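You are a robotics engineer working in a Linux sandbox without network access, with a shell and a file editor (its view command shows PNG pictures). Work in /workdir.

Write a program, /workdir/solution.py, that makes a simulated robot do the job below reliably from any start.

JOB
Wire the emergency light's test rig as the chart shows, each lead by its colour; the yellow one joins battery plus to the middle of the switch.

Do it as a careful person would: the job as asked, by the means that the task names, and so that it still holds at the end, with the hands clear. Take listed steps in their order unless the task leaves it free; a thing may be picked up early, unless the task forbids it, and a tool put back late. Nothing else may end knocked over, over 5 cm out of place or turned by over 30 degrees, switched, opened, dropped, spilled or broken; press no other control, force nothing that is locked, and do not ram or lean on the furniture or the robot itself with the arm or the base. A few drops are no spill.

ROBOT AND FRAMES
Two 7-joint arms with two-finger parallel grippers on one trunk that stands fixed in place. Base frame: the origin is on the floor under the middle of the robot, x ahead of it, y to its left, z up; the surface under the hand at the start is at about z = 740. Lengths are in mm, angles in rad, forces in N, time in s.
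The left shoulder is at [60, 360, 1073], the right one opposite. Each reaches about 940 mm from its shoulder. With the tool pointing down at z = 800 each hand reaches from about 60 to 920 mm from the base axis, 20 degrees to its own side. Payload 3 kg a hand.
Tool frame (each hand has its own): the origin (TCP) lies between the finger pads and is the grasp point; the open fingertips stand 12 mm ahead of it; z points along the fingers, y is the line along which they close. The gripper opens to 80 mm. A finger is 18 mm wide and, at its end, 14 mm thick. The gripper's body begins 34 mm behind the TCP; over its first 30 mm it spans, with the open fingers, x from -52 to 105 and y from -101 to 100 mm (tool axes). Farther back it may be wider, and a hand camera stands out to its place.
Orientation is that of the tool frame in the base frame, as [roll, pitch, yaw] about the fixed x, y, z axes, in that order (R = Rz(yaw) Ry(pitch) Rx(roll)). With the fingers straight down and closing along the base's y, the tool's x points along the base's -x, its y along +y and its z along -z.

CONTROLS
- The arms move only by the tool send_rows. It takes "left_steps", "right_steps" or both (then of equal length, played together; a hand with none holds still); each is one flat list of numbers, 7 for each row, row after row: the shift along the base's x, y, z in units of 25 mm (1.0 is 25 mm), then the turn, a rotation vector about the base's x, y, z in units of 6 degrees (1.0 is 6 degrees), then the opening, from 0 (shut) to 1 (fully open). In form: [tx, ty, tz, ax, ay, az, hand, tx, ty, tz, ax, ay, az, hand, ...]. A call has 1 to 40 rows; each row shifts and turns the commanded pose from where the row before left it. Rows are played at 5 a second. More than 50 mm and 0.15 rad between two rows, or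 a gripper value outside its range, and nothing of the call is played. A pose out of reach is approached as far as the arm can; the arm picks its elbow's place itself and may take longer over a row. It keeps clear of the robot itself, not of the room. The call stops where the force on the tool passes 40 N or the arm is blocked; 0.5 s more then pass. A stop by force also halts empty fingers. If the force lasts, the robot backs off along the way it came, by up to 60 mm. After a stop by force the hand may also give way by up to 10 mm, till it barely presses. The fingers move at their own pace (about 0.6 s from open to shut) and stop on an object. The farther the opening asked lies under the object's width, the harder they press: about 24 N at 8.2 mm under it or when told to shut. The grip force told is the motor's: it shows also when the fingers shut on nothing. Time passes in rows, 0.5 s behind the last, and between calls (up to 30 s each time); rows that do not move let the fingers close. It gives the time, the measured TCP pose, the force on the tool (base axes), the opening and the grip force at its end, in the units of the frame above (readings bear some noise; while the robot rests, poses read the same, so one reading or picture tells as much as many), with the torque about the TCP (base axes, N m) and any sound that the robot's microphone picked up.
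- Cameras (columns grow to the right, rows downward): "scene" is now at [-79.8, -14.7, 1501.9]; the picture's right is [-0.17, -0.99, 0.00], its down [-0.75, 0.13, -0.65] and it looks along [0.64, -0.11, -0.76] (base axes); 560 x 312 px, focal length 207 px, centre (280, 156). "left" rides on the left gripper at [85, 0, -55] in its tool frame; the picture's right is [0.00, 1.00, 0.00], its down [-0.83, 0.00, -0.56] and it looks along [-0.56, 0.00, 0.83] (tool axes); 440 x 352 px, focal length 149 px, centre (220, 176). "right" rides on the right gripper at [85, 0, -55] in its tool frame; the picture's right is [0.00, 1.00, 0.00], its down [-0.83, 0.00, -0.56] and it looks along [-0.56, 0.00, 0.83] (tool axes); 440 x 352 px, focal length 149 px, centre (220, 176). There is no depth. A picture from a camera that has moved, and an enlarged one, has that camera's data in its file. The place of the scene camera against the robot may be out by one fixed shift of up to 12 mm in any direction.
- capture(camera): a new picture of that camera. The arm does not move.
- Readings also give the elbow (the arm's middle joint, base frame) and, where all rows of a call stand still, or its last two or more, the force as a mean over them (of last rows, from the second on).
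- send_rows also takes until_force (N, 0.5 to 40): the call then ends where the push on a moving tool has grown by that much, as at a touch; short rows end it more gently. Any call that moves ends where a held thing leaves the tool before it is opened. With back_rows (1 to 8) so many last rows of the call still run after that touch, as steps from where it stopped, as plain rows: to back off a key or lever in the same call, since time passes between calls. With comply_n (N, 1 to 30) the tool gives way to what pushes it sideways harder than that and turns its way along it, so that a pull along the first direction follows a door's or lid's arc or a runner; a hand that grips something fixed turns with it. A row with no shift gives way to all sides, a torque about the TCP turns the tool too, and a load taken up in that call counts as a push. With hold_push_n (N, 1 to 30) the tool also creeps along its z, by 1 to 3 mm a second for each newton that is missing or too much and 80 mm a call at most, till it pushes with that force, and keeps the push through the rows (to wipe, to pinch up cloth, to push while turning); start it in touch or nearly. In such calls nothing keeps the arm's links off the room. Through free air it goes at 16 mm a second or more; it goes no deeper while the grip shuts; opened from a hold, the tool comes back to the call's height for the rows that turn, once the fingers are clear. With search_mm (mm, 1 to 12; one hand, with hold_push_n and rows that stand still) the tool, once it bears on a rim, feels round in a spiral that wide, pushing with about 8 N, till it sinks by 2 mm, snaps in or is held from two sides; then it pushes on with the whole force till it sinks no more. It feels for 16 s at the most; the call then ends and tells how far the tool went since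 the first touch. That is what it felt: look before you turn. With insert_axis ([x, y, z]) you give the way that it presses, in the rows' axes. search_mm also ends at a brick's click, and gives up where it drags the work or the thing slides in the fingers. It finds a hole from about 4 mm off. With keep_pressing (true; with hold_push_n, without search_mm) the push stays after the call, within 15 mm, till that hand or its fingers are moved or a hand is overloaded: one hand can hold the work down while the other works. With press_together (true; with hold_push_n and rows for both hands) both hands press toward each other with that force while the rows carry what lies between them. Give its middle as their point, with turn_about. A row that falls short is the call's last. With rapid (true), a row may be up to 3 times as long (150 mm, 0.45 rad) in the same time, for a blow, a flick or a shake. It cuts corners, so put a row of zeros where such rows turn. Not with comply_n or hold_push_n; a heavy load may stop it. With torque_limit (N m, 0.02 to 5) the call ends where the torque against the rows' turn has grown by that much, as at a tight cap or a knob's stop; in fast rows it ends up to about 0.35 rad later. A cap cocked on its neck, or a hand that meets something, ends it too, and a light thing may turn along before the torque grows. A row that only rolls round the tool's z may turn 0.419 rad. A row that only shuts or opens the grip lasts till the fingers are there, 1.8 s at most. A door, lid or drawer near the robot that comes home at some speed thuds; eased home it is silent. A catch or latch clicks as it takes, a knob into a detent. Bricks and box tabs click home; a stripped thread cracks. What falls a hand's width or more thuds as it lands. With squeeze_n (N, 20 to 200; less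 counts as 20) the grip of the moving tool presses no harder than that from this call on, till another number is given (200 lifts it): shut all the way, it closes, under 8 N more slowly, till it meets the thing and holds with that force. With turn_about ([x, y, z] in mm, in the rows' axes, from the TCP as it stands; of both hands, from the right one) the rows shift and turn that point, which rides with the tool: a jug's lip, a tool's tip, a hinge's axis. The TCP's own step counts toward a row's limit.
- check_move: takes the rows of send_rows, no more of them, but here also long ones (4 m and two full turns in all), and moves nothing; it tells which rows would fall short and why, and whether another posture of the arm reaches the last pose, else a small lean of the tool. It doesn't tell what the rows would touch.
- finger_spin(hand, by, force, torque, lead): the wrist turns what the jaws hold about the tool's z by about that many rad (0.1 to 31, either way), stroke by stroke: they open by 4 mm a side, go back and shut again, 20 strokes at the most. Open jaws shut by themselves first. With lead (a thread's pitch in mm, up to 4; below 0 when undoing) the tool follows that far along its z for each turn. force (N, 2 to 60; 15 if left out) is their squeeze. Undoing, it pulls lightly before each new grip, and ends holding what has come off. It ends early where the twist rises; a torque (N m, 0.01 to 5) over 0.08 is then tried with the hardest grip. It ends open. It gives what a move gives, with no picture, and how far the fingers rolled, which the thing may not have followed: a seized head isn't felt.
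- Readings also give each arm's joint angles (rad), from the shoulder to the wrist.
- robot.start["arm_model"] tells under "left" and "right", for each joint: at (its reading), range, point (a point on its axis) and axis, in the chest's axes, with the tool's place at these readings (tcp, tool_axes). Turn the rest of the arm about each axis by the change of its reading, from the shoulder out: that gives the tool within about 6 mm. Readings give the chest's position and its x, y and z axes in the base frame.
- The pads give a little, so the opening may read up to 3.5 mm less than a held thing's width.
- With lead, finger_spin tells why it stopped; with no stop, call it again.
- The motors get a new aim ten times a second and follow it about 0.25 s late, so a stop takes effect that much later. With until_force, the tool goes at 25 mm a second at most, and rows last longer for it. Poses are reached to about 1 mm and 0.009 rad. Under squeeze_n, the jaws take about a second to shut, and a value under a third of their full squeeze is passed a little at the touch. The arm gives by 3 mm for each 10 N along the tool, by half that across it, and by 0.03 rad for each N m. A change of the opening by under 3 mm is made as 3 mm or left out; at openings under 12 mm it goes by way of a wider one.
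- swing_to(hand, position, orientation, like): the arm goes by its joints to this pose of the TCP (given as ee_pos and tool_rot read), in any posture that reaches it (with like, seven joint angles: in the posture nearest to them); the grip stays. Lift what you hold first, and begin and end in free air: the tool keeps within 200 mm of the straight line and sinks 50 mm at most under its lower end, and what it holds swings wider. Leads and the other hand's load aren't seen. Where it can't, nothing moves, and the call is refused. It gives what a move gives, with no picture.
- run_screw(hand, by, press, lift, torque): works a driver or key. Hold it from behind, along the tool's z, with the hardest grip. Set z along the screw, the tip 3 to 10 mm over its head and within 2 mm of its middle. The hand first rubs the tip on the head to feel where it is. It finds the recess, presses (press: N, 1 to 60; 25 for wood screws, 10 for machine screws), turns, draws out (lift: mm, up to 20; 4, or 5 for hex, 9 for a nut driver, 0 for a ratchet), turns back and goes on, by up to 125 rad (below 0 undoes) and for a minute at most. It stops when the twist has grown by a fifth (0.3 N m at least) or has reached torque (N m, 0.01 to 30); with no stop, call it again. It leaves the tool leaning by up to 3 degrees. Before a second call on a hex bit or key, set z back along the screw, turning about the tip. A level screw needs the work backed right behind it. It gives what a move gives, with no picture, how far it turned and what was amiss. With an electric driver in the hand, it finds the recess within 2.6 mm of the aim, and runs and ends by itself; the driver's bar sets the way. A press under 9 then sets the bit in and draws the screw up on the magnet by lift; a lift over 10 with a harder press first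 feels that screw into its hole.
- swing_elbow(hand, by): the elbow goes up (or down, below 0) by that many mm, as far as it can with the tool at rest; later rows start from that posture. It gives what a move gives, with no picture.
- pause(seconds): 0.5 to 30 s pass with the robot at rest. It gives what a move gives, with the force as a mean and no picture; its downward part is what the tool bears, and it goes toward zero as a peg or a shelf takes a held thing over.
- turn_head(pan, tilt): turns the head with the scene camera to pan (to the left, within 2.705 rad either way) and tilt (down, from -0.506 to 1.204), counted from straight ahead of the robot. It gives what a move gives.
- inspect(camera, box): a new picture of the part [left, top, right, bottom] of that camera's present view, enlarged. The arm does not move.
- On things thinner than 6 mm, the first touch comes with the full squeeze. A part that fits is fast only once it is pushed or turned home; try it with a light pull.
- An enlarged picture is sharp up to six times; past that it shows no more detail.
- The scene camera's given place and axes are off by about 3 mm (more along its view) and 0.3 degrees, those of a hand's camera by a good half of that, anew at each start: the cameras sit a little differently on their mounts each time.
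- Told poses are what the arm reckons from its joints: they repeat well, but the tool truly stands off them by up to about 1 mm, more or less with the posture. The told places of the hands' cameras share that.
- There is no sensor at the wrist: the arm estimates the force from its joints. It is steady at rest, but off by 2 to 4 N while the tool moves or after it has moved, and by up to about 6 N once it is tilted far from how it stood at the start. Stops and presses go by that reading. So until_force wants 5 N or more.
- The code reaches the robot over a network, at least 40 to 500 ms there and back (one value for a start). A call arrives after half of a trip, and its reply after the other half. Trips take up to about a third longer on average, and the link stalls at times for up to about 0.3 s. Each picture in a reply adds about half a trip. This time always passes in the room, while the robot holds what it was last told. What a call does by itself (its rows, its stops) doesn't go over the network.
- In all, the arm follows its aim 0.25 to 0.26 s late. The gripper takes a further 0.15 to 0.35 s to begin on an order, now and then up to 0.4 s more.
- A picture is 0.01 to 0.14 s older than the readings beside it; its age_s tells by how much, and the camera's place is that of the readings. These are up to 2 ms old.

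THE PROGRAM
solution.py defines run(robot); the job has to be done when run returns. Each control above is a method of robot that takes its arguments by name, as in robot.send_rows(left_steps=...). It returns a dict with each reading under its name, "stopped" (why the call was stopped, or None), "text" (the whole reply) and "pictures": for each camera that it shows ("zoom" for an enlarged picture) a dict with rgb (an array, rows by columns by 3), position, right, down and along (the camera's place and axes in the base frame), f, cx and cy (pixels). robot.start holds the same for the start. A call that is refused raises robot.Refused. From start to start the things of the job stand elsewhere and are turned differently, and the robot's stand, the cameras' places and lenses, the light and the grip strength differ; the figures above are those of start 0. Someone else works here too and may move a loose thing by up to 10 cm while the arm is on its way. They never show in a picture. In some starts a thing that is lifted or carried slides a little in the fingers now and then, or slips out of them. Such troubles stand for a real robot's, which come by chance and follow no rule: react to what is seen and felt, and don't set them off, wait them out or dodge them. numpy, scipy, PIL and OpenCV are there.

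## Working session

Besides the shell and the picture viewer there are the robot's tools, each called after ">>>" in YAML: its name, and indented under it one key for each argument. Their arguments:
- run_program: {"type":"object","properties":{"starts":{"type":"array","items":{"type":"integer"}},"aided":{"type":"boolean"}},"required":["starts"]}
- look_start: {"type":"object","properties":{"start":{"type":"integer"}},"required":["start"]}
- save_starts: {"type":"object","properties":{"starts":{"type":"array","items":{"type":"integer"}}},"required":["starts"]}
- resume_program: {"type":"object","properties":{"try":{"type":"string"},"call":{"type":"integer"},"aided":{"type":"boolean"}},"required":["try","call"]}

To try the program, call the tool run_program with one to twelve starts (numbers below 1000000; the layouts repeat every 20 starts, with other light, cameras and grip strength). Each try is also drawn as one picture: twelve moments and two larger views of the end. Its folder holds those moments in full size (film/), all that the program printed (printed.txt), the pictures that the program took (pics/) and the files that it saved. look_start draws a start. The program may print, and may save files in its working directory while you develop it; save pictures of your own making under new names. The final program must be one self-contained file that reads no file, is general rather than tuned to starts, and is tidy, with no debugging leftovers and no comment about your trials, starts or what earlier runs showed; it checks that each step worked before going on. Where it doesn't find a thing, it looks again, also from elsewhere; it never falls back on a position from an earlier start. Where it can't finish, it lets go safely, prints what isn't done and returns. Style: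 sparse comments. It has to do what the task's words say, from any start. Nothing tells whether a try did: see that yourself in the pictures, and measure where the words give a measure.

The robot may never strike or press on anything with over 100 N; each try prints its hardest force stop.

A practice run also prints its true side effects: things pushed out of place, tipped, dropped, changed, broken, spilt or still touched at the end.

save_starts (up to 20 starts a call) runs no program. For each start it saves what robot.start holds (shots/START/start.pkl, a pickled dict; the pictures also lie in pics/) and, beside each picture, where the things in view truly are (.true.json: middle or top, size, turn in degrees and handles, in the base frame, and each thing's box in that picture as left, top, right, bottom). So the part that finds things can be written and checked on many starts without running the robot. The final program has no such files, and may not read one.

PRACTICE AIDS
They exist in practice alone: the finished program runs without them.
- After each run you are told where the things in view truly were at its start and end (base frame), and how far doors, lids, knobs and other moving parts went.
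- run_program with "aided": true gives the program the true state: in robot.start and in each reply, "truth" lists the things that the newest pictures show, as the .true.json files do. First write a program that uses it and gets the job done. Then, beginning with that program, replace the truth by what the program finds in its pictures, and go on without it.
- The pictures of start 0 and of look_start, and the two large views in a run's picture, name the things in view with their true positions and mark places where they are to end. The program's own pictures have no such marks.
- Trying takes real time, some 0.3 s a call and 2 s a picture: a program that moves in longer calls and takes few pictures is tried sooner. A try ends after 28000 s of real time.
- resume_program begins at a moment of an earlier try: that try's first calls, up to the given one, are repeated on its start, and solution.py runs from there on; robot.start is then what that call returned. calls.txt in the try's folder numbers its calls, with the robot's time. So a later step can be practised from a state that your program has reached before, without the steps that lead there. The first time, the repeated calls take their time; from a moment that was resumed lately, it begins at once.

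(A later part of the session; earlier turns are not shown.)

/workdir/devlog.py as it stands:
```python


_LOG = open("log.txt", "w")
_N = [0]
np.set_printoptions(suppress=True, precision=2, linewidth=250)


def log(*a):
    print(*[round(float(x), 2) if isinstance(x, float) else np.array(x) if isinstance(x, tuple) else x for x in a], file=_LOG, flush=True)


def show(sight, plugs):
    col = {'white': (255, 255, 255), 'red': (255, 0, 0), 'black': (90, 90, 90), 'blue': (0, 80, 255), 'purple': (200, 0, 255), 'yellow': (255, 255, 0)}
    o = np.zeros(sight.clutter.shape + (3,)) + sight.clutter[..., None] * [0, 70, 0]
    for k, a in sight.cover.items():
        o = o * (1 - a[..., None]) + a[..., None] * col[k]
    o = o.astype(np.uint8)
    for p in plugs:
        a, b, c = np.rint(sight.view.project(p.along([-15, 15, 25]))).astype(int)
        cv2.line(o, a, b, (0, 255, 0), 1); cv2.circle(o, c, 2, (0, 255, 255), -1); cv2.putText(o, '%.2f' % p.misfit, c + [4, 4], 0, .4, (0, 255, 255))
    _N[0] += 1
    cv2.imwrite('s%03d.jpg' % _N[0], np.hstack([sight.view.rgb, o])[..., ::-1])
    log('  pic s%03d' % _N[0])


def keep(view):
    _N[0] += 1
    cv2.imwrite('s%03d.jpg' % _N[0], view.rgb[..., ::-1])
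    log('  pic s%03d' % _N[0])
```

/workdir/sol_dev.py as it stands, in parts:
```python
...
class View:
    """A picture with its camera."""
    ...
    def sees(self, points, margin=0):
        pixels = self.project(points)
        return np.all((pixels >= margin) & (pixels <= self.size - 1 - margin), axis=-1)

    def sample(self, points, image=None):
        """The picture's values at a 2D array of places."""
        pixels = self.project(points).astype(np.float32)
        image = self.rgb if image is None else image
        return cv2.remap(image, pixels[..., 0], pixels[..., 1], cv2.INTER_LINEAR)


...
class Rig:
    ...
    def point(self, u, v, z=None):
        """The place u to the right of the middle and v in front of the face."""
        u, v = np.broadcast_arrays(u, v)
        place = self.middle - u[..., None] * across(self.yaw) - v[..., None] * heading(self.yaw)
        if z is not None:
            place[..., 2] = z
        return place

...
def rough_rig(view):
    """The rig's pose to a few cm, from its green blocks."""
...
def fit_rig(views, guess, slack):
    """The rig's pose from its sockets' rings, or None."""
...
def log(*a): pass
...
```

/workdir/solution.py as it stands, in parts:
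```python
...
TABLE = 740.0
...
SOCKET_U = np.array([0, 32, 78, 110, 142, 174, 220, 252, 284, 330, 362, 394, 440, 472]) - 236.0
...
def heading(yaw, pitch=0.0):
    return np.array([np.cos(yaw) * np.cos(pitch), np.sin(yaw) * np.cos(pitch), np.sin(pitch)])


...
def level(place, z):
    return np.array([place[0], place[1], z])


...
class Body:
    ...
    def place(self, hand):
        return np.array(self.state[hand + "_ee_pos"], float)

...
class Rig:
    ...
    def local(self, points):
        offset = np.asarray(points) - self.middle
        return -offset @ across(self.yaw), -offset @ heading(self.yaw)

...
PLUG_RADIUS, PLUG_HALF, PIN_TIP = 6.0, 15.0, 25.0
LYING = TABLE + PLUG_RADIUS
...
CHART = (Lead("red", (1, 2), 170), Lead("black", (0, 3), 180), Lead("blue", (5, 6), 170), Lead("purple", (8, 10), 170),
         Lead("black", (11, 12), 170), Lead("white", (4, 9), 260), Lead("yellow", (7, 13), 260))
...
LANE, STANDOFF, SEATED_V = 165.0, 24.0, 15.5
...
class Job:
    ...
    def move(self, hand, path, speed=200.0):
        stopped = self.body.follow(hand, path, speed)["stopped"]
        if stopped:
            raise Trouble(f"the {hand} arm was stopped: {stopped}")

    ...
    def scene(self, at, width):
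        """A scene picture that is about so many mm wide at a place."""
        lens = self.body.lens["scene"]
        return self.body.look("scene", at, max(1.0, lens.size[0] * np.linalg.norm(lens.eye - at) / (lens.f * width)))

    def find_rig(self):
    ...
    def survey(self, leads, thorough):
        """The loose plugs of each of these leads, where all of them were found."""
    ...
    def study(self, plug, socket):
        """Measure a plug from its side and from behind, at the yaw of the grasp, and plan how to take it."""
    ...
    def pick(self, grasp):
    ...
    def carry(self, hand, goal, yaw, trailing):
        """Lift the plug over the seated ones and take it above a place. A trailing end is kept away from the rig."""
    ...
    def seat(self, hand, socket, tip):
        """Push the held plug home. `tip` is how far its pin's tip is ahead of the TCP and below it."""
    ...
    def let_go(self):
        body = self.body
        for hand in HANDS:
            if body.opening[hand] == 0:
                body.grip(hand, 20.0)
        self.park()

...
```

View /workdir/pics/m.png

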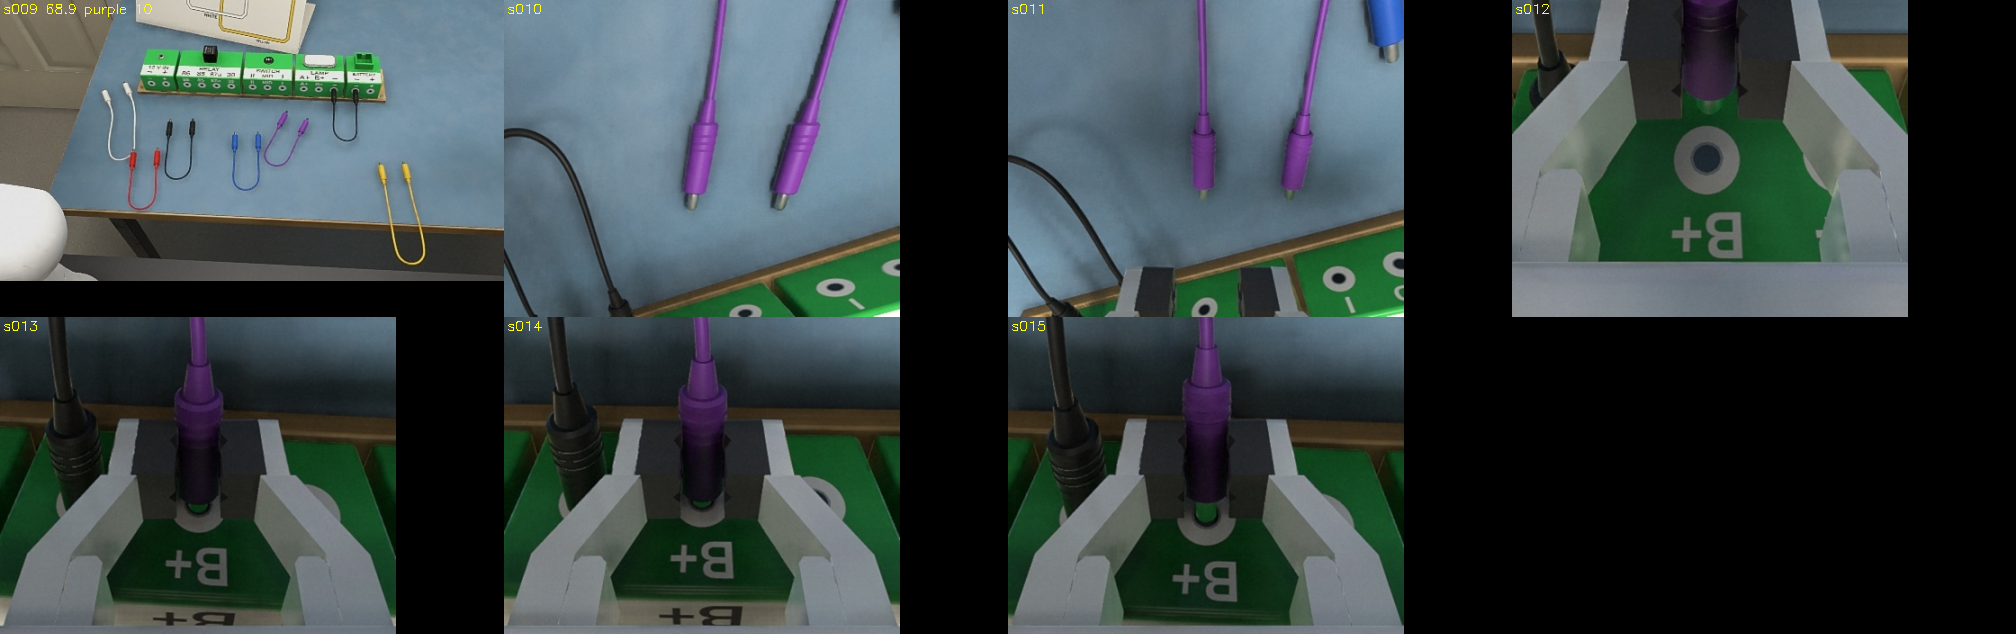

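```bash
cd /workdir && cat > t11.py <<'EOF'
import glob,re,cv2,numpy as np
rows=[]
for d in sorted(glob.glob('runs/011_*')):
    L=open(d+'/log.txt').read().split('\n')
    for k,l in enumerate(L):
        if l.startswith('==') : cur=l.split()[1:4]
        if l.startswith('shut'): shut=l
        if l.startswith('grasp'): hand=l.split()[1]
        if l.startswith('ring'):
            pic=L[k-1].split()[1]
            j=k+1
            while not L[j].startswith('felt'): j+=1
            x=[float(v) for v in re.findall(r'-?\d+\.?\d*',L[j])]
            ok='snap' in L[j-1]
            t1=float(L[j-1].split()[1]) if L[j-1].startswith('   *') else 0
            rows.append((d,pic,cur,ok,x,hand,l))
print(len(rows),sum(r[3] for r in rows))
for r in rows:
    if not r[3]: print(r[0][-2:],r[1],r[2],r[5],r[4],r[6])
dz=np.array([r[4][2] for r in rows if r[3]]); print(dz.mean(),dz.std())
dep=np.array([r[4][3]-r[4][1] for r in rows if r[3]]); print(dep.mean(),dep.std(),dep.min(),dep.max())
for h in('left','right'): print(h,np.mean([r[4][2] for r in rows if r[3] and r[5]==h]),np.mean([r[3] for r in rows if r[5]==h]))
sel=[r for r in rows if not r[3]][:12]+[r for r in rows if r[3]][:120:10]
ims=[]
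for r in sel:
    im=cv2.imread(f'{r[0]}/{r[1]}.jpg')[0:220,110:290].copy()
    cv2.putText(im,f"{r[0][-2:]} {'ok' if r[3] else 'STUCK'} {r[4][2]}",(2,210),0,.5,(0,255,255),1); ims.append(im)
while len(ims)%8: ims.append(ims[0]*0)
cv2.imwrite('pics/m.png',np.vstack([np.hstack(ims[i:i+8]) for i in range(0,len(ims),8)]))
EOF
python t11.py
```

```text
143 131
23 s032 ['212.8', 'black', '3'] left [-124.6, 21.25, 1.1, 27.81, 9.0, 10.8] ring [-125.85    0.92] -126.0
23 s048 ['329.9', 'white', '4'] left [-100.6, 26.97, -3.1, 28.31, 8.7, 10.6] ring [-93.61   1.17] -94.0
24 s012 ['64.5', 'purple', '8'] right [47.49, 20.41, 5.0, 27.83, 8.3, 10.6] ring [47.36  0.69] 48.0
24 s059 ['407.0', 'white', '4'] left [-94.01, 14.55, 0.6, 23.91, 10.6, 10.6] ring [-93.58  -0.34] -94.0
25 s008 ['34.4', 'purple', '10'] left [125.37, 21.5, 1.7, 28.11, 8.0, 10.8] ring [125.32   1.81] 126.0
25 s021 ['116.7', 'black', '0'] left [-236.43, 21.32, 2.4, 27.62, 7.5, 10.9] ring [-236.94    0.16] -236.0
25 s033 ['196.9', 'blue', '6'] left [-16.43, 20.86, 2.0, 28.12, 7.9, 10.6] ring [-16.56   1.  ] -16.0
25 s045 ['279.8', 'white', '9'] left [94.16, 23.38, 2.3, 27.72, 7.6, 10.6] ring [93.23  0.72] 94.0
28 s012 ['68.9', 'purple', '10'] right [126.72, 24.58, -1.0, 28.15, 8.6, 10.4] ring [126.45   0.35] 126.0
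29 s034 ['219.2', 'blue', '6'] left [-14.6, 22.95, -0.6, 28.8, 7.8, 11.0] ring [-15.36  -1.56] -16.0
29 s049 ['343.5', 'yellow', '7'] right [15.9, 21.03, 2.7, 27.43, 8.3, 10.7] ring [15.92 -0.46] 16.0
32 s037 ['232.2', 'black', '3'] left [-125.77, 21.87, 1.6, 27.41, 8.2, 11.0] ring [-125.59   -0.76] -126.0
-0.0732824427480916 0.5569579900395021
10.3506106870229 0.9429956778455592 8.21 13.379999999999999
left -0.08846153846153845 0.896551724137931
right -0.05094339622641508 0.9464285714285714
```

View /workdir/pics/m.png

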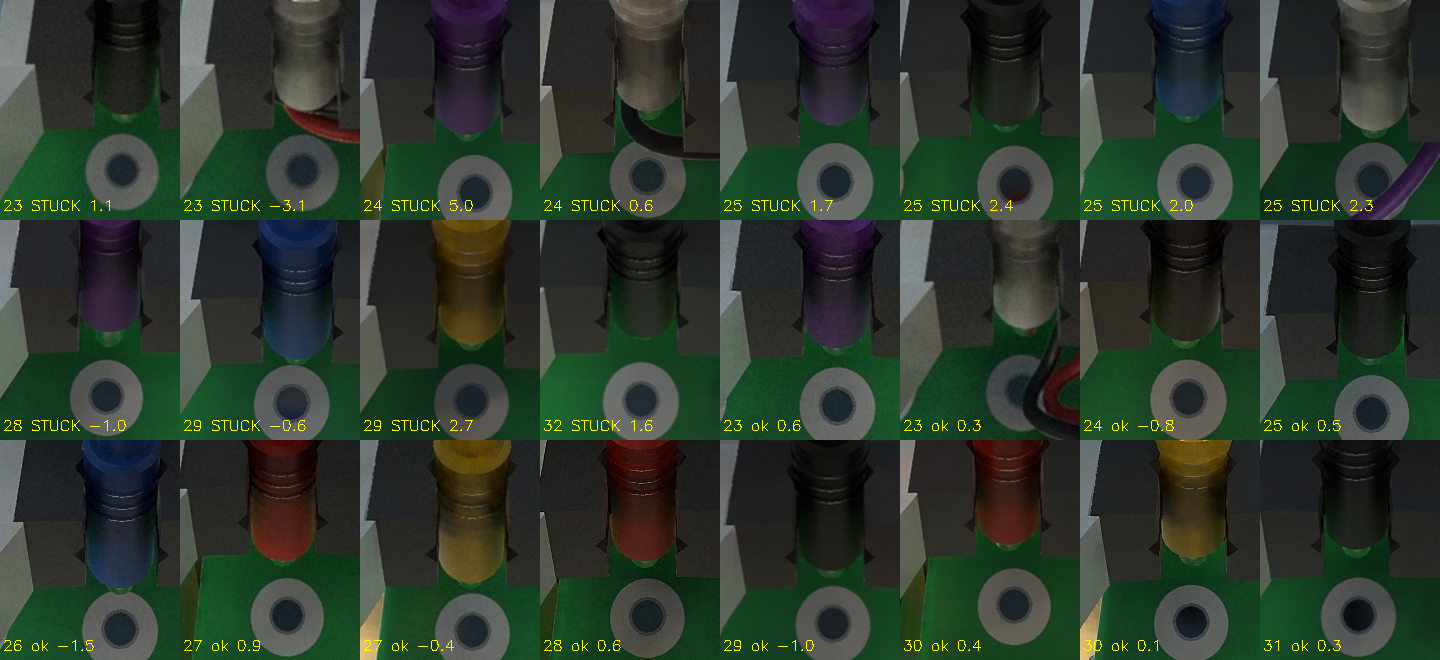

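```bash
cd /workdir && ls runs | head -60 | tr '\n' ' '; ls runs/008_start12 runs/008_start12/pics; ls shots | tr '\n' ' '; cat runs/008_start12/pics/*001*.json | head -40
```

```text
002_start1 003_start0 004_start0 005_start0 006_start0 007_start1 007_start10 007_start2 007_start3 007_start4 007_start5 007_start6 007_start7 007_start8 007_start9 008_start11 008_start12 008_start13 008_start14 008_start15 008_start16 008_start17 008_start18 008_start19 008_start20 009_start0 010_start21 010_start22 011_start23 011_start24 011_start25 011_start26 011_start27 011_start28 011_start29 011_start30 011_start31 011_start32 runs/008_start12:
calls.txt
film
film.png
pics
printed.txt
solution.py

runs/008_start12/pics:
000_left.json
000_left.png
000_right.json
000_right.png
000_scene.json
000_scene.png
002_scene.json
002_scene.png
003_zoom.json
003_zoom.png
004_zoom.json
004_zoom.png
005_zoom.json
005_zoom.png
006_zoom.json
006_zoom.png
007_zoom.json
007_zoom.png
009_left.json
009_left.png
011_zoom.json
011_zoom.png
012_right.json
012_right.png
013_zoom.json
013_zoom.png
015_zoom.json
015_zoom.png
0 1 10 11 12 13 14 15 16 17 18 19 2 3 4 5 6 7 8 9 cat: 'runs/008_start12/pics/*001*.json': No such file or directory
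```

```bash
cd /workdir && cat > t12.py <<'EOF'
import glob,json,cv2,numpy as np
from sol_dev import *
def load(p):
    j=json.load(open(p[:-4]+'.json')); j['rgb']=cv2.imread(p)[...,::-1]; return j
print(json.load(open('runs/008_start12/pics/003_zoom.json')))
ims=[]
for s in range(1,21):
    d=glob.glob(f'runs/00[78]_start{s}')[0]
    im=[cv2.imread(d+f'/pics/00{k}_zoom.png') for k in (3,4,5,6,7)]
    ims.append(im)
cv2.imwrite('pics/m.png',np.vstack([np.hstack(ims[11][:3]),np.hstack(ims[11][2:])]))
EOF
python t12.py
```

```text
{'position': [-82.6, -7.8, 1497.0], 'right': [-0.095, -0.9955, 0.0], 'down': [-0.7915, 0.0755, -0.6064], 'along': [0.6037, -0.0576, -0.7951], 'f': 815.9, 'cx': 328.9, 'cy': 269.1, 'age_s': 0.035}Traceback (most recent call last):
  File "/workdir/t12.py", line 11, in <module>
    cv2.imwrite('pics/m.png',np.vstack([np.hstack(ims[11][:3]),np.hstack(ims[11][2:])]))
                                                               ~~~~~~~~~^^^^^^^^^^^^^
    return _nx.concatenate(arrs, 1, dtype=dtype, casting=casting)
           ~~~~~~~~~~~~~~~^^^^^^^^^^^^^^^^^^^^^^^^^^^^^^^^^^^^^^^
ValueError: all the input array dimensions except for the concatenation axis must match exactly, but along dimension 0, the array at index 0 has size 312 and the array at index 1 has size 352
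```

View /workdir/pics/m.png

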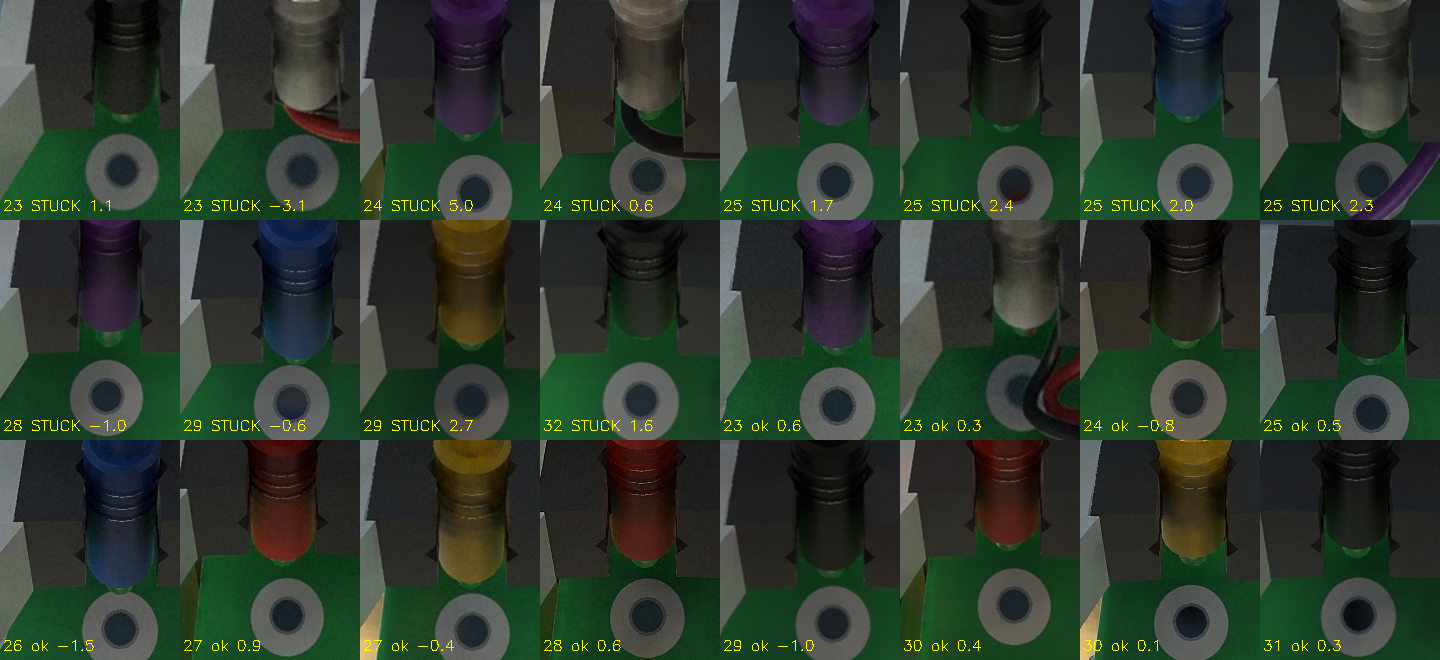

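```bash
cd /workdir && cat > t12.py <<'EOF'
import glob,json,cv2,numpy as np,sys
from sol_dev import *
def load(p):
    j=json.load(open(p[:-4]+'.json')); j['rgb']=cv2.imread(p)[...,::-1]; return j
ims=[]
for s in range(1,21):
    d=glob.glob(f'runs/00[78]_start{s}')[0]
    whole=View(load(sorted(glob.glob(d+'/pics/*_scene.png'))[1]))
    zs=[View(load(p)) for p in sorted(glob.glob(d+'/pics/*_zoom.png'))]
    zs=[z for z in zs if z.eye[2]>1400]
    g=rough_rig(whole); rig=fit_rig(zs,g,45) or g
    grid=rig.point(*np.meshgrid(np.arange(-420,420,1.7),np.arange(-40,330,1.7)),744)
    im=whole.sample(grid)
    for z in sorted(zs,key=lambda z:z.f):
        m=z.sees(grid,2); im[m]=z.sample(grid)[m]
    im=im[...,::-1].copy(); cv2.putText(im,f'{s} x={rig.middle[0]:.0f} y={rig.middle[1]:.0f}',(2,14),0,.5,(0,255,255),1); ims.append(im)
cv2.imwrite('pics/m.png',np.vstack([np.hstack(ims[i:i+4]) for i in range(0,20,4)]))
EOF
python t12.py
```

```text
(no output)
```

View /workdir/pics/m.png

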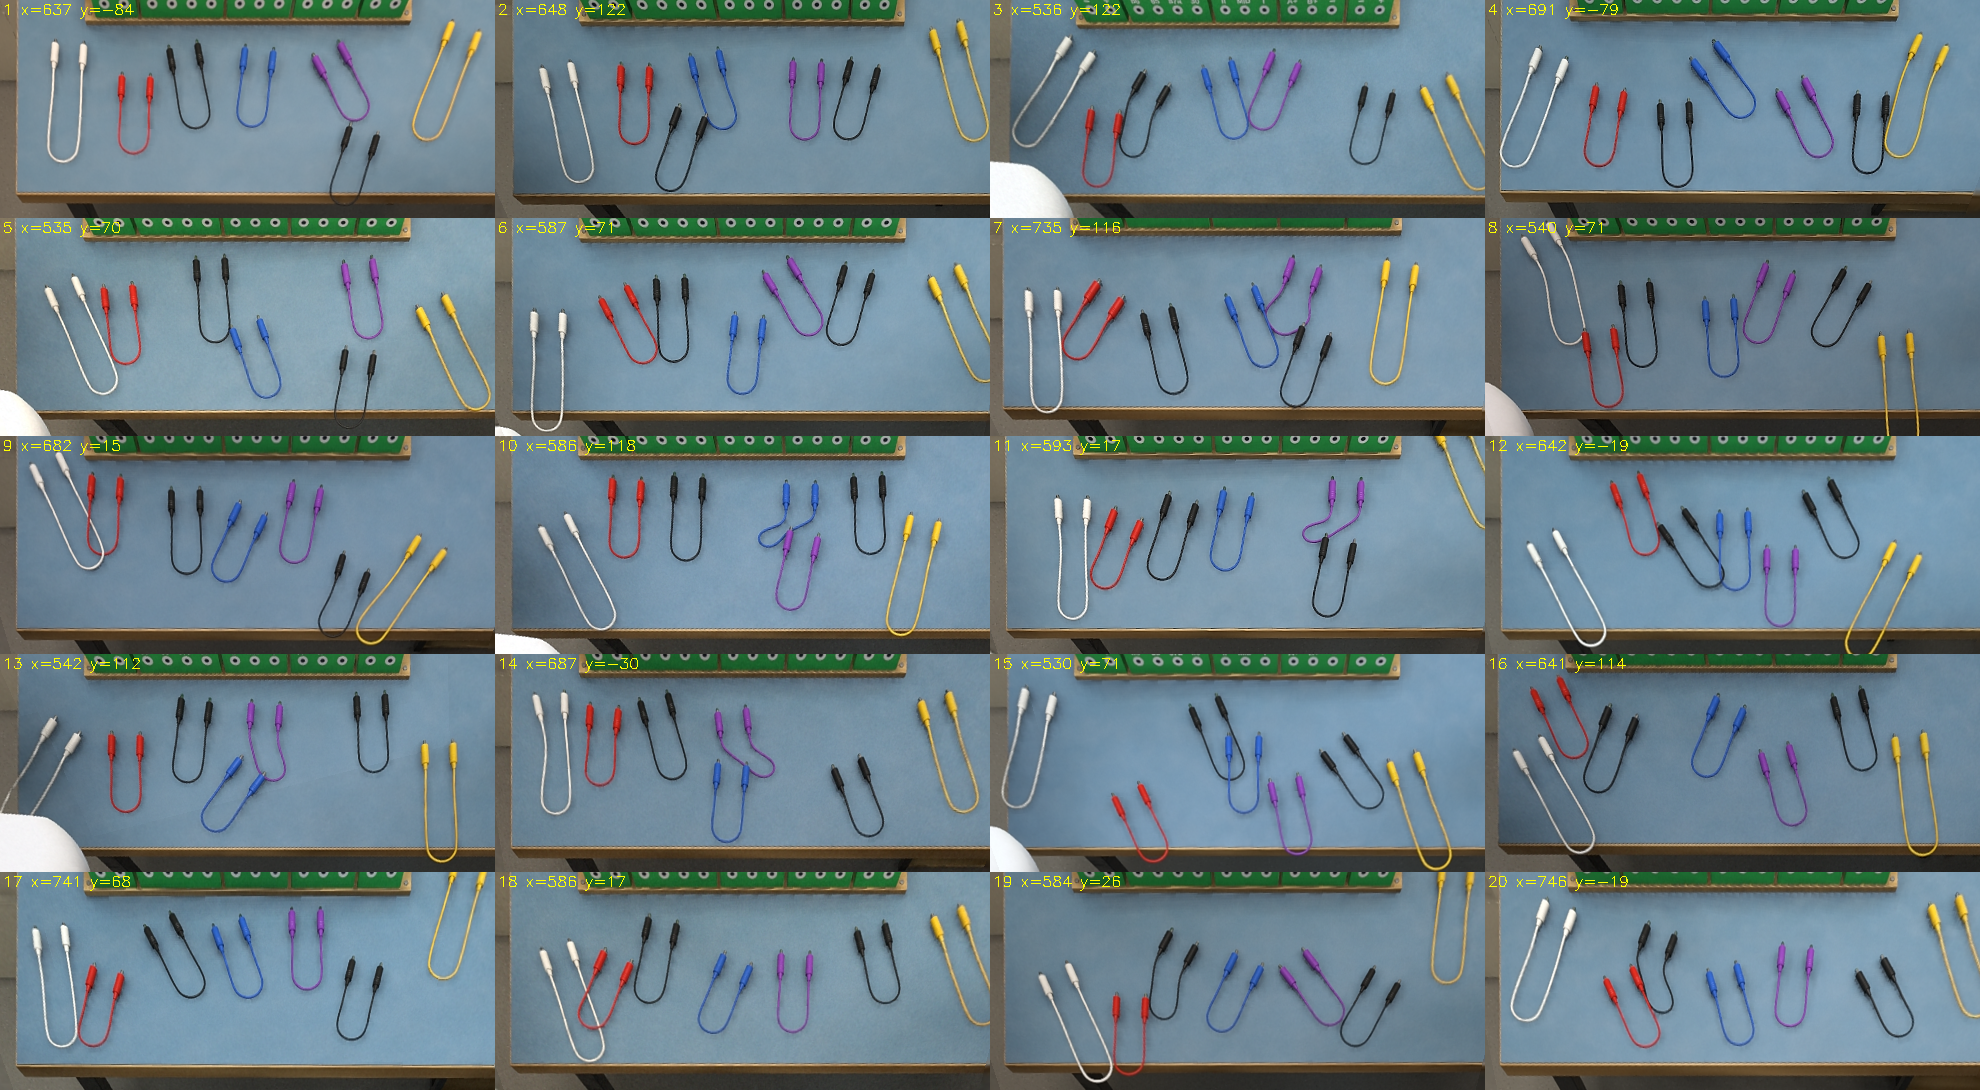

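```bash
cd /workdir && python seq.py 011_start32 4 1.0 0 400
```

```text
(no output)
```

View /workdir/pics/m.png

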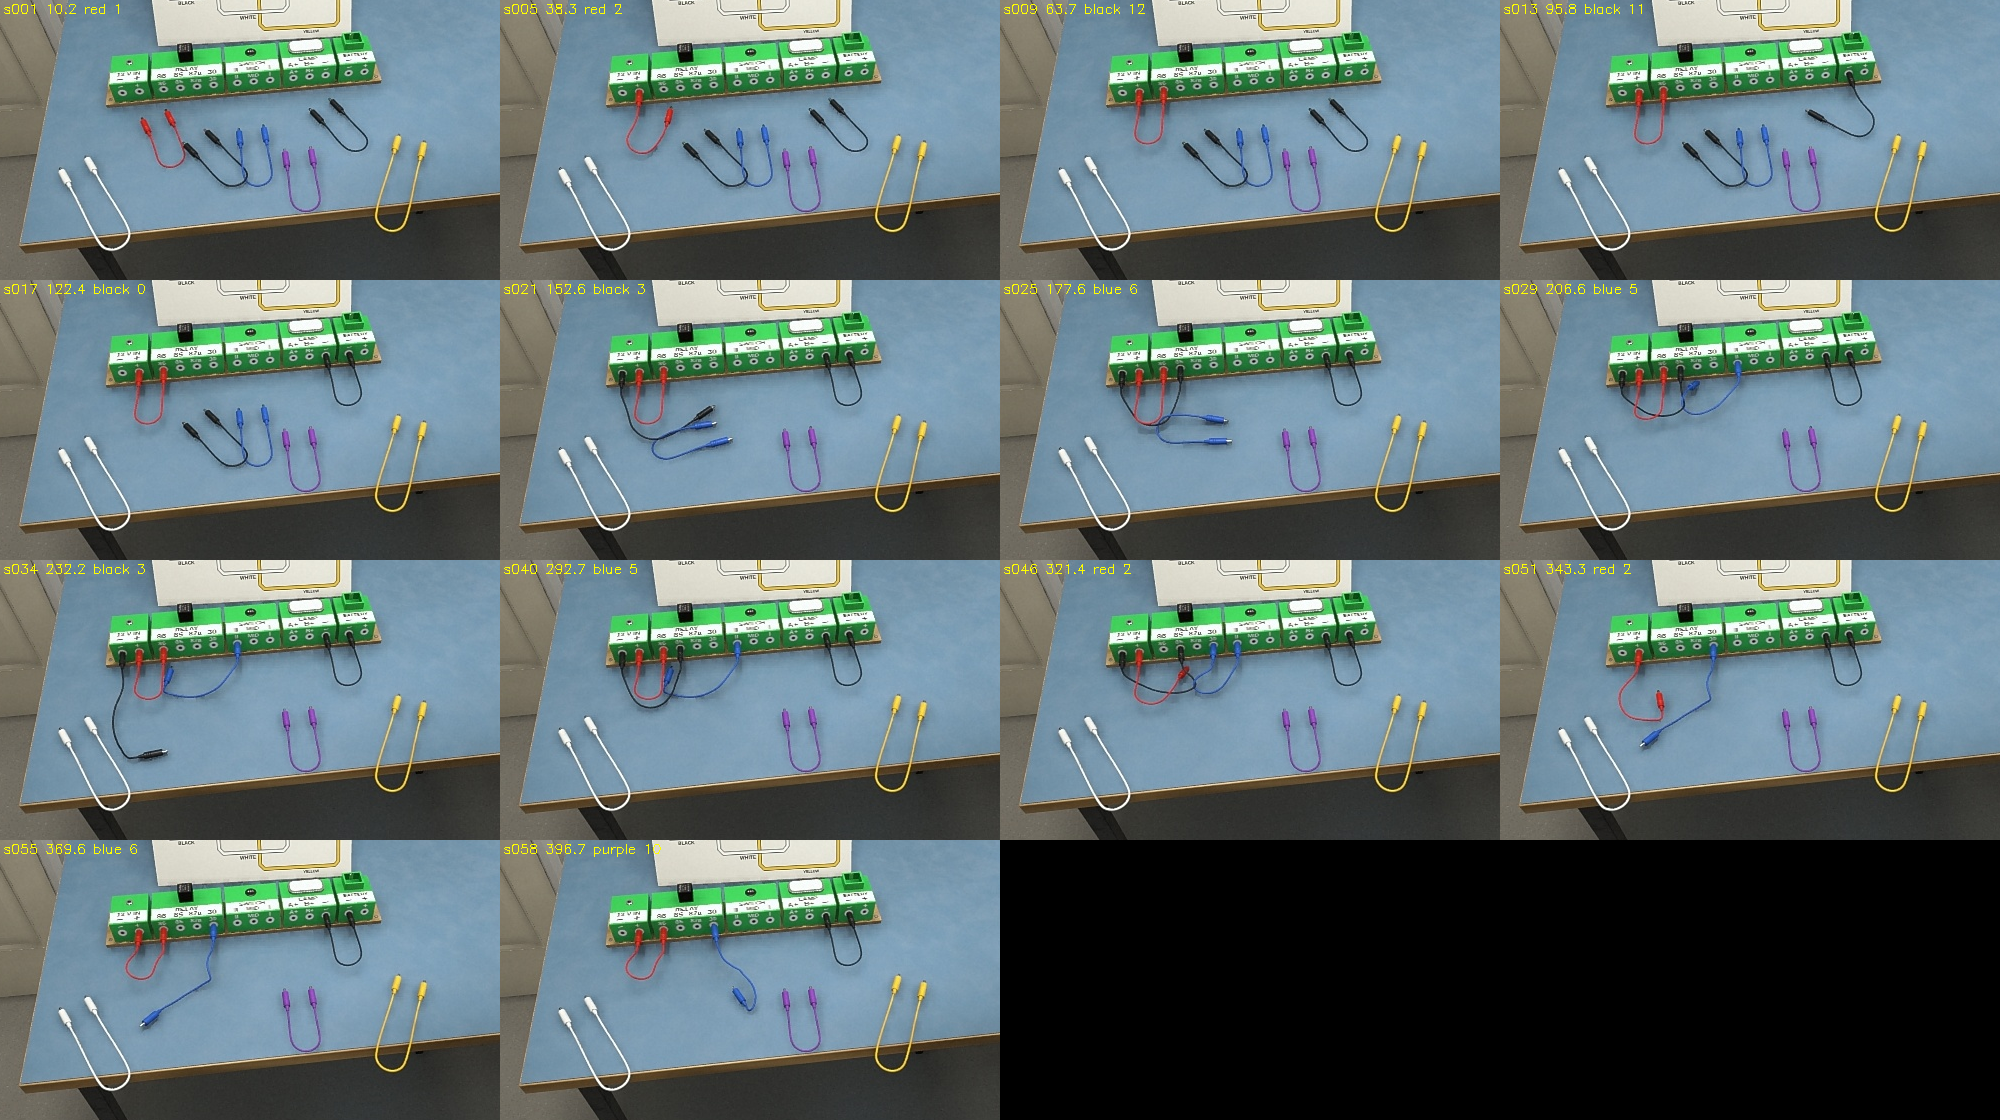

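```bash
cd /workdir && for d in runs/003_start0 runs/004_start0 runs/005_start0; do echo $d; head -c 2600 $d/printed.txt; done; sed -n 1,12p runs/011_start25/calls.txt
```

```text
runs/003_start0
{'truth': [{'name': 'white patch lead', 'centre': [591.0, 301.0, 742.0], 'corners': [[523.0, 308.0, 742.0], [661.0, 250.0, 746.0], [677.0, 295.0, 746.0], [534.0, 339.0, 742.0]], 'top_z': 746.0}, {'name': 'white plug', 'centre': [699.0, 288.0, 746.0], 'size': [12.0, 12.0, 50.0], 'yaw': -110.0, 'tilt': 90, 'foot_top_z': [740.0, 752.0]}, {'name': 'white plug', 'centre': [683.0, 242.0, 746.0], 'size': [12.0, 12.0, 50.0], 'yaw': -110.0, 'tilt': 90, 'foot_top_z': [740.0, 752.0]}, {'name': 'red patch lead', 'centre': [514.0, 124.0, 743.0], 'corners': [[479.0, 126.0, 742.0], [492.0, 96.0, 742.0], [568.0, 122.0, 746.0], [548.0, 166.0, 746.0]], 'top_z': 746.0}, {'name': 'red plug', 'centre': [569.0, 175.0, 746.0], 'size': [12.0, 12.0, 50.0], 'yaw': -65.0, 'tilt': 90, 'foot_top_z': [740.0, 752.0]}, {'name': 'red plug', 'centre': [589.0, 132.0, 746.0], 'size': [12.0, 12.0, 50.0], 'yaw': -65.0, 'tilt': 90, 'foot_top_z': [740.0, 752.0]}, {'name': 'black patch lead', 'centre': [578.0, 101.0, 743.0], 'corners': [[539.0, 102.0, 742.0], [539.0, 76.0, 742.0], [621.0, 81.0, 746.0], [638.0, 126.0, 746.0]], 'top_z': 746.0}, {'name': 'black plug', 'centre': [659.0, 118.0, 746.0], 'size': [12.0, 12.0, 50.0], 'yaw': -111.0, 'tilt': 90, 'foot_top_z': [740.0, 752.0]}, {'name': 'black plug', 'centre': [642.0, 73.0, 746.0], 'size': [12.0, 12.0, 50.0], 'yaw': -111.0, 'tilt': 90, 'foot_top_z': [740.0, 752.0]}, {'name': 'blue patch lead', 'centre': [519.0, -36.0, 743.0], 'corners': [[483.0, -29.0, 742.0], [492.0, -61.0, 742.0], [571.0, -47.0, 746.0], [558.0, 0.0, 746.0]], 'top_z': 746.0}, {'name': 'blue plug',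 'centre': [580.0, 6.0, 746.0], 'size': [12.0, 12.0, 50.0], 'yaw': -74.0, 'tilt': 90, 'foot_top_z': [740.0, 752.0]}, {'name': 'blue plug', 'centre': [593.0, -40.0, 746.0], 'size': [12.0, 12.0, 50.0], 'yaw': -74.0, 'tilt': 90, 'foot_top_z': [740.0, 752.0]}, {'name': 'purple patch lead', 'centre': [550.0, -127.0, 743.0], 'corners': [[517.0, -141.0, 742.0], [595.0, -156.0, 746.0], [600.0, -108.0, 746.0], [521.0, -108.0, 742.0]], 'top_z': 746.0}, {'name': 'purple plug', 'centre': [623.0, -111.0, 746.0], 'size': [12.0, 12.0, 50.0], 'yaw': -96.0, 'tilt': 90, 'foot_top_z': [740.0, 752.0]}, {'name': 'purple plug', 'centre': [618.0, -159.0, 746.0], 'size': [12.0, 12.0, 50.0], 'yaw': -96.0, 'tilt': 90, 'foot_top_z': [740.0, 752.0]}, {'name': 'black patch lead', 'centre': [531.0, -303.0, 743.0], 'corners': [[495.0, -303.0, 742.0], [511.0, -332.0, 742.0], [584.0, -301.0, 746.0], [561.0, -259.0, 746.0]], 'top_z': 746.0}]}
4.16 times; it has an f, cx and cy of its own
{'zoom': {'position': arraruns/004_start0
/workdir/runs/004_start0 ['.link', 'solution.py', 'printed.txt', 'pics'] True 2
 t 2.4 [449.5, 450.7, 1064.8] [-3.138, 0.002, -3.141] F [0.6, -0.8, -2.1] op 80.0 0.1 None
 t 4.1 [599.3, -250.3, 880.6] [-3.14, 0.297, 3.14] F [-1.2, -0.8, -0.3] op 80.0 0.0 None
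['white patch lead', 'white plug', 'white plug', 'red patch lead', 'red plug', 'red plug', 'black patch lead', 'black plug', 'black plug', 'blue patch lead', 'blue plug', 'blue plug', 'purple patch lead', 'purple plug', 'purple plug', 'black patch lead']
 t 7.1 [600.8, -99.9, 878.9] [-3.14, 0.304, -3.138] F [-0.4, 0.4, 0.2] op 80.0 0.1 None
['white patch lead', 'white plug', 'white plug', 'red patch lead', 'red plug', 'red plug', 'black patch lead', 'black plug', 'black plug', 'blue patch lead', 'blue plug', 'blue plug', 'purple patch lead', 'purple plug', 'purple plug', 'black patch lead']
 t 10.1 [599.6, 50.5, 880.6] [-3.14, 0.302, -3.14] F [-2.0, -0.2, 0.0] op 80.0 0.1 None
['white patch lead', 'white plug', 'white plug', 'red patch lead', 'red plug', 'red plug', 'black patch lead', 'black plug', 'black plug', 'blue patch lead', 'blue plug', 'blue plug', 'purple patch lead', 'purple plug', 'purple plug', 'black patch lead']
 t 13.1 [599.7, 199.9, 879.5] [3.14, 0.297, 3.138] F [-1.7, -1.8, -1.2] op 80.0 0.0 None
['white patch lead', 'white plug', 'white plug', 'red patch lead', 'red plug', 'red plug', 'black patch lead', 'black plug', 'black plug', 'blue patch lead', 'blue plug', 'blue plug', 'purple patch lead', 'purple plug', 'purple plug', 'black patch lead']
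 t 17.6 [660.3, -200.1, 829.8] [3.133, 0.301, 3.14] F [-1.5, 0.1, -0.5] op 80.0 0.0 None
 t 20.6 [660.6, -200.9, 829.6] [-3.135, -0.002, -3.138] F [-0.7, 0.0, -0.9] op 80.0 0.1 None
 t 23.6 [660.7, -200.8, 829.8] [-3.135, 0.0, -3.138] F [-0.7, 0.2, -0.8] op 11.5 0.1 None
 t 26.1 [660.7, -200.8, 829.8] [-3.135, 0.0, -3.138] F [-0.6, 0.2, -0.6] op 21.4 0.0 None
t: 30.0
left_ee_pos: [449.6, 449.9, 1065.2]
left_tool_rot: [-3.141, 0.0, 3.141]
left_force: [0.4, 0.5, -2.2]
left_ft_torque: [-0.1, -0.12, 0.08]
left_opening: 80.0
left_grasp_force: 0.0
left_joint angles: [0.012, -0.457, -0.225, 2.541, -0.113, 1.049, -0.133]
left_elbow: [-7.0, 379.0, 1391.9]
right_ee_pos: [660.7, -200.8, 829.8]
right_tool_rot: [-3.135, 0.0, -3.138]
right_force: [-0.7, 0.2, -0.7]
right_ft_torque: [-0.06, 0.03, 0.04]
right_opening: 21.4
right_grasp_force: 0.1
right_joint angles: [0.143, 0.567, 0.119, 1.939, -0.117, 0.644, 0.335]
right_elbow: [294.8, -315.9, 1296.0]
chest position: [-0.0, -0.0, 1073.0]
chest axes: [[1.0, 0.0, 0.0], [0.0, 1.0, 0.0], [0.0, 0.0, 1.0]]
head runs/005_start0
[{'name': 'purple plug', 'centre': [623.0, -111.0, 746.0], 'size': [12.0, 12.0, 50.0], 'yaw': -96.0, 'tilt': 90, 'foot_top_z': [740.0, 752.0]}, {'name': 'purple plug', 'centre': [618.0, -159.0, 746.0], 'size': [12.0, 12.0, 50.0], 'yaw': -96.0, 'tilt': 90, 'foot_top_z': [740.0, 752.0]}]
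above t 5.3 [619.6, -110.7, 803.4] [-3.138, 0.002, 3.037] F [-1.7, 0.1, -0.3] op 26.6 0.0 None
near t 7.3 [620.3, -110.8, 762.0] [3.135, 0.0, 3.038] F [-1.5, 0.3, 0.0] op 26.6 0.1 None
down t 8.8 [619.8, -110.7, 753.2] [-3.14, 0.0, 3.039] F [-0.8, -0.6, 1.6] op 26.6 0.1 None
shut t 11.2 [619.9, -110.7, 753.4] [-3.14, 0.0, 3.039] F [-0.7, -0.7, 1.7] op 10.9 23.9 None
lift t 13.6 [619.5, -111.0, 798.5] [-3.14, 0.0, 3.039] F [-1.6, -0.1, -1.1] op 10.9 24.0 None
pre t 17.0 [699.2, -79.2, 800.6] [-3.14, -0.003, 3.137] F [-1.3, 0.9, -0.7] op 10.9 24.2 None
pre t 19.4 [699.9, -78.6, 785.7] [3.14, 0.002, 3.136] F [-0.7, -0.1, -0.4] op 10.9 24.1 None
[{'name': 'purple patch lead', 'centre': [616.0, -81.0, 757.0], 'corners': [[582.0, -71.0, 745.0], [617.0, -139.0, 746.0], [680.0, -79.0, 779.0], [608.0, -50.0, 760.0]], 'top_z': 779.0}, {'name': 'purple plug', 'centre': [703.0, -79.0, 779.0], 'size': [12.0, 12.0, 50.0], 'yaw': -90.0, 'tilt': 90, 'foot_top_z': [772.0, 786.0]}, {'name': 'purple plug', 'centre': [630.0, -158.0, 746.0], 'size': [12.0, 12.0, 50.0], 'yaw': -146.0, 'tilt': 90, 'foot_top_z': [738.0, 754.0]}]
in t 21.9 [700.8, -79.0, 785.8] [3.14, 0.002, 3.136] F [-0.8, 0.1, -0.6] op 10.9 23.7 None
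in t 23.0 [703.1, -79.1, 785.8] [3.14, 0.003, 3.136] F [-0.7, 0.1, -0.9] op 10.9 23.9 None
in t 24.1 [705.0, -79.4, 786.0] [3.14, 0.002, 3.136] F [-1.3, -0.1, -0.9] op 10.9 23.7 None
in t 25.3 [707.2, -78.8, 785.6] [3.14, 0.002, 3.136] F [-1.2, -0.2, -0.8] op 10.9 23.4 None
in t 26.4 [709.2, -79.1, 785.7] [3.14, 0.002, 3.136] F [-2.2, 0.4, -0.9] op 10.9 24.5 None
in t 27.5 [710.2, -79.3, 785.5] [3.14, 0.002, 3.136] F [-4.6, 0.4, -0.4] op 10.9 23.8 None
in t 28.7 [710.6, -78.2, 785.1] [-3.141, -0.007, 3.138] F [-8.0, 0.4, -2.1] op 10.9 24.4 None
in t 29.8 [713.0, -77.5, 783.9] [3.14, -0.007, 3.14] F [-7.3, 1.5, -1.6] op 10.9 23.8 None
in t 30.9 [713.9, -77.6, 783.9] [-3.142, -0.007, -3.14] F [-8.3, 1.6, -1.7] op 10.9 24.2 None
in t 32.0 [714.7, -77.5, 783.8] [-3.14, -0.009, -3.14] F [-11.5, 1.6, -0.4] op 10.9 24.1 None
in t 33.2 [715.8, -77.3, 784.0] [-3.14, -0.01, -3.14] F [-15.6, 1.0, 1.0] op 10.9 24.3 None
in t 34.3 [719.7, -77.2, 783.9] [-3.14, -0.007, -3.14] F [-9.4, 2.7, -1.1] op 10.9 24.2 None
t: 34.3
left_ee_pos: [449.5, 449.9, 1065.3]
left_tool_rot: [-3.141, 0.0, 3.141]
left1 2.2 s send_rows
2 2.2 s capture
3 2.3 s inspect
4 4.9 s send_rows
5 4.9 s inspect
6 5.0 s capture
7 5.1 s inspect
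8 5.2 s capture
9 5.3 s inspect
10 5.4 s inspect
11 7.8 s send_rows
12 7.9 s inspect
```

```bash
cd /workdir && cp solution.py solution_v011.py && cp -r src src_v011 && cat > exp2.py <<'EOF'


def run(robot):
    job = Job(robot)
    job.find_rig()
    body, rig = job.body, job.rig
    x = rig.middle[0]; y = rig.middle[1]
    loose = job.survey(list(CHART), False)
    which = {(642, -19): (2, 1), (530, 71): (2, 1), (682, 15): (0, 1), (586, 17): (0, 1)}
    key = min(which, key=lambda k: abs(k[0] - x) + abs(k[1] - y))
    lead = CHART[which[key][0]]
    plug = sorted(loose[lead], key=lambda p: rig.local(p.middle)[0])[which[key][1]]
    log("==", body.state["t"], lead.colour, 0)
    socket = lead.sockets[1]
    plug, grasp = job.study(plug, socket)
    job.pick(grasp)
    hand = grasp.hand
    here = body.place(hand)
    tip = ((plug.middle - here) @ heading(plug.yaw) + PIN_TIP, here[2] - LYING)
    back = here - 40 * heading(grasp.yaw)
    for z in (120, 200, 270, 340):
        job.move(hand, [(level(back, TABLE + z), grasp.yaw)], 100)
        keep(job.scene(level(back, TABLE + 90), 700))
    u = SOCKET_U[socket]
    for (du, v, z) in ((-90, 190, 340), (-90, 190, 270), (-20, 180, 170), (30, 150, 66)):
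        job.move(hand, [(rig.point(u + du, v, TABLE + z), rig.yaw)], 100)
        keep(job.scene(level(back, TABLE + 90), 700))
    job.carry(hand, rig.point(SOCKET_U[socket], tip[0] + STANDOFF), rig.yaw, False)
    job.seat(hand, socket, tip)
    job.let_go()
    keep(job.scene(level(back, TABLE + 90), 700))
EOF
cat src/[a-e]_*.py devlog.py exp2.py > solution.py
```

```text
(no output)
```

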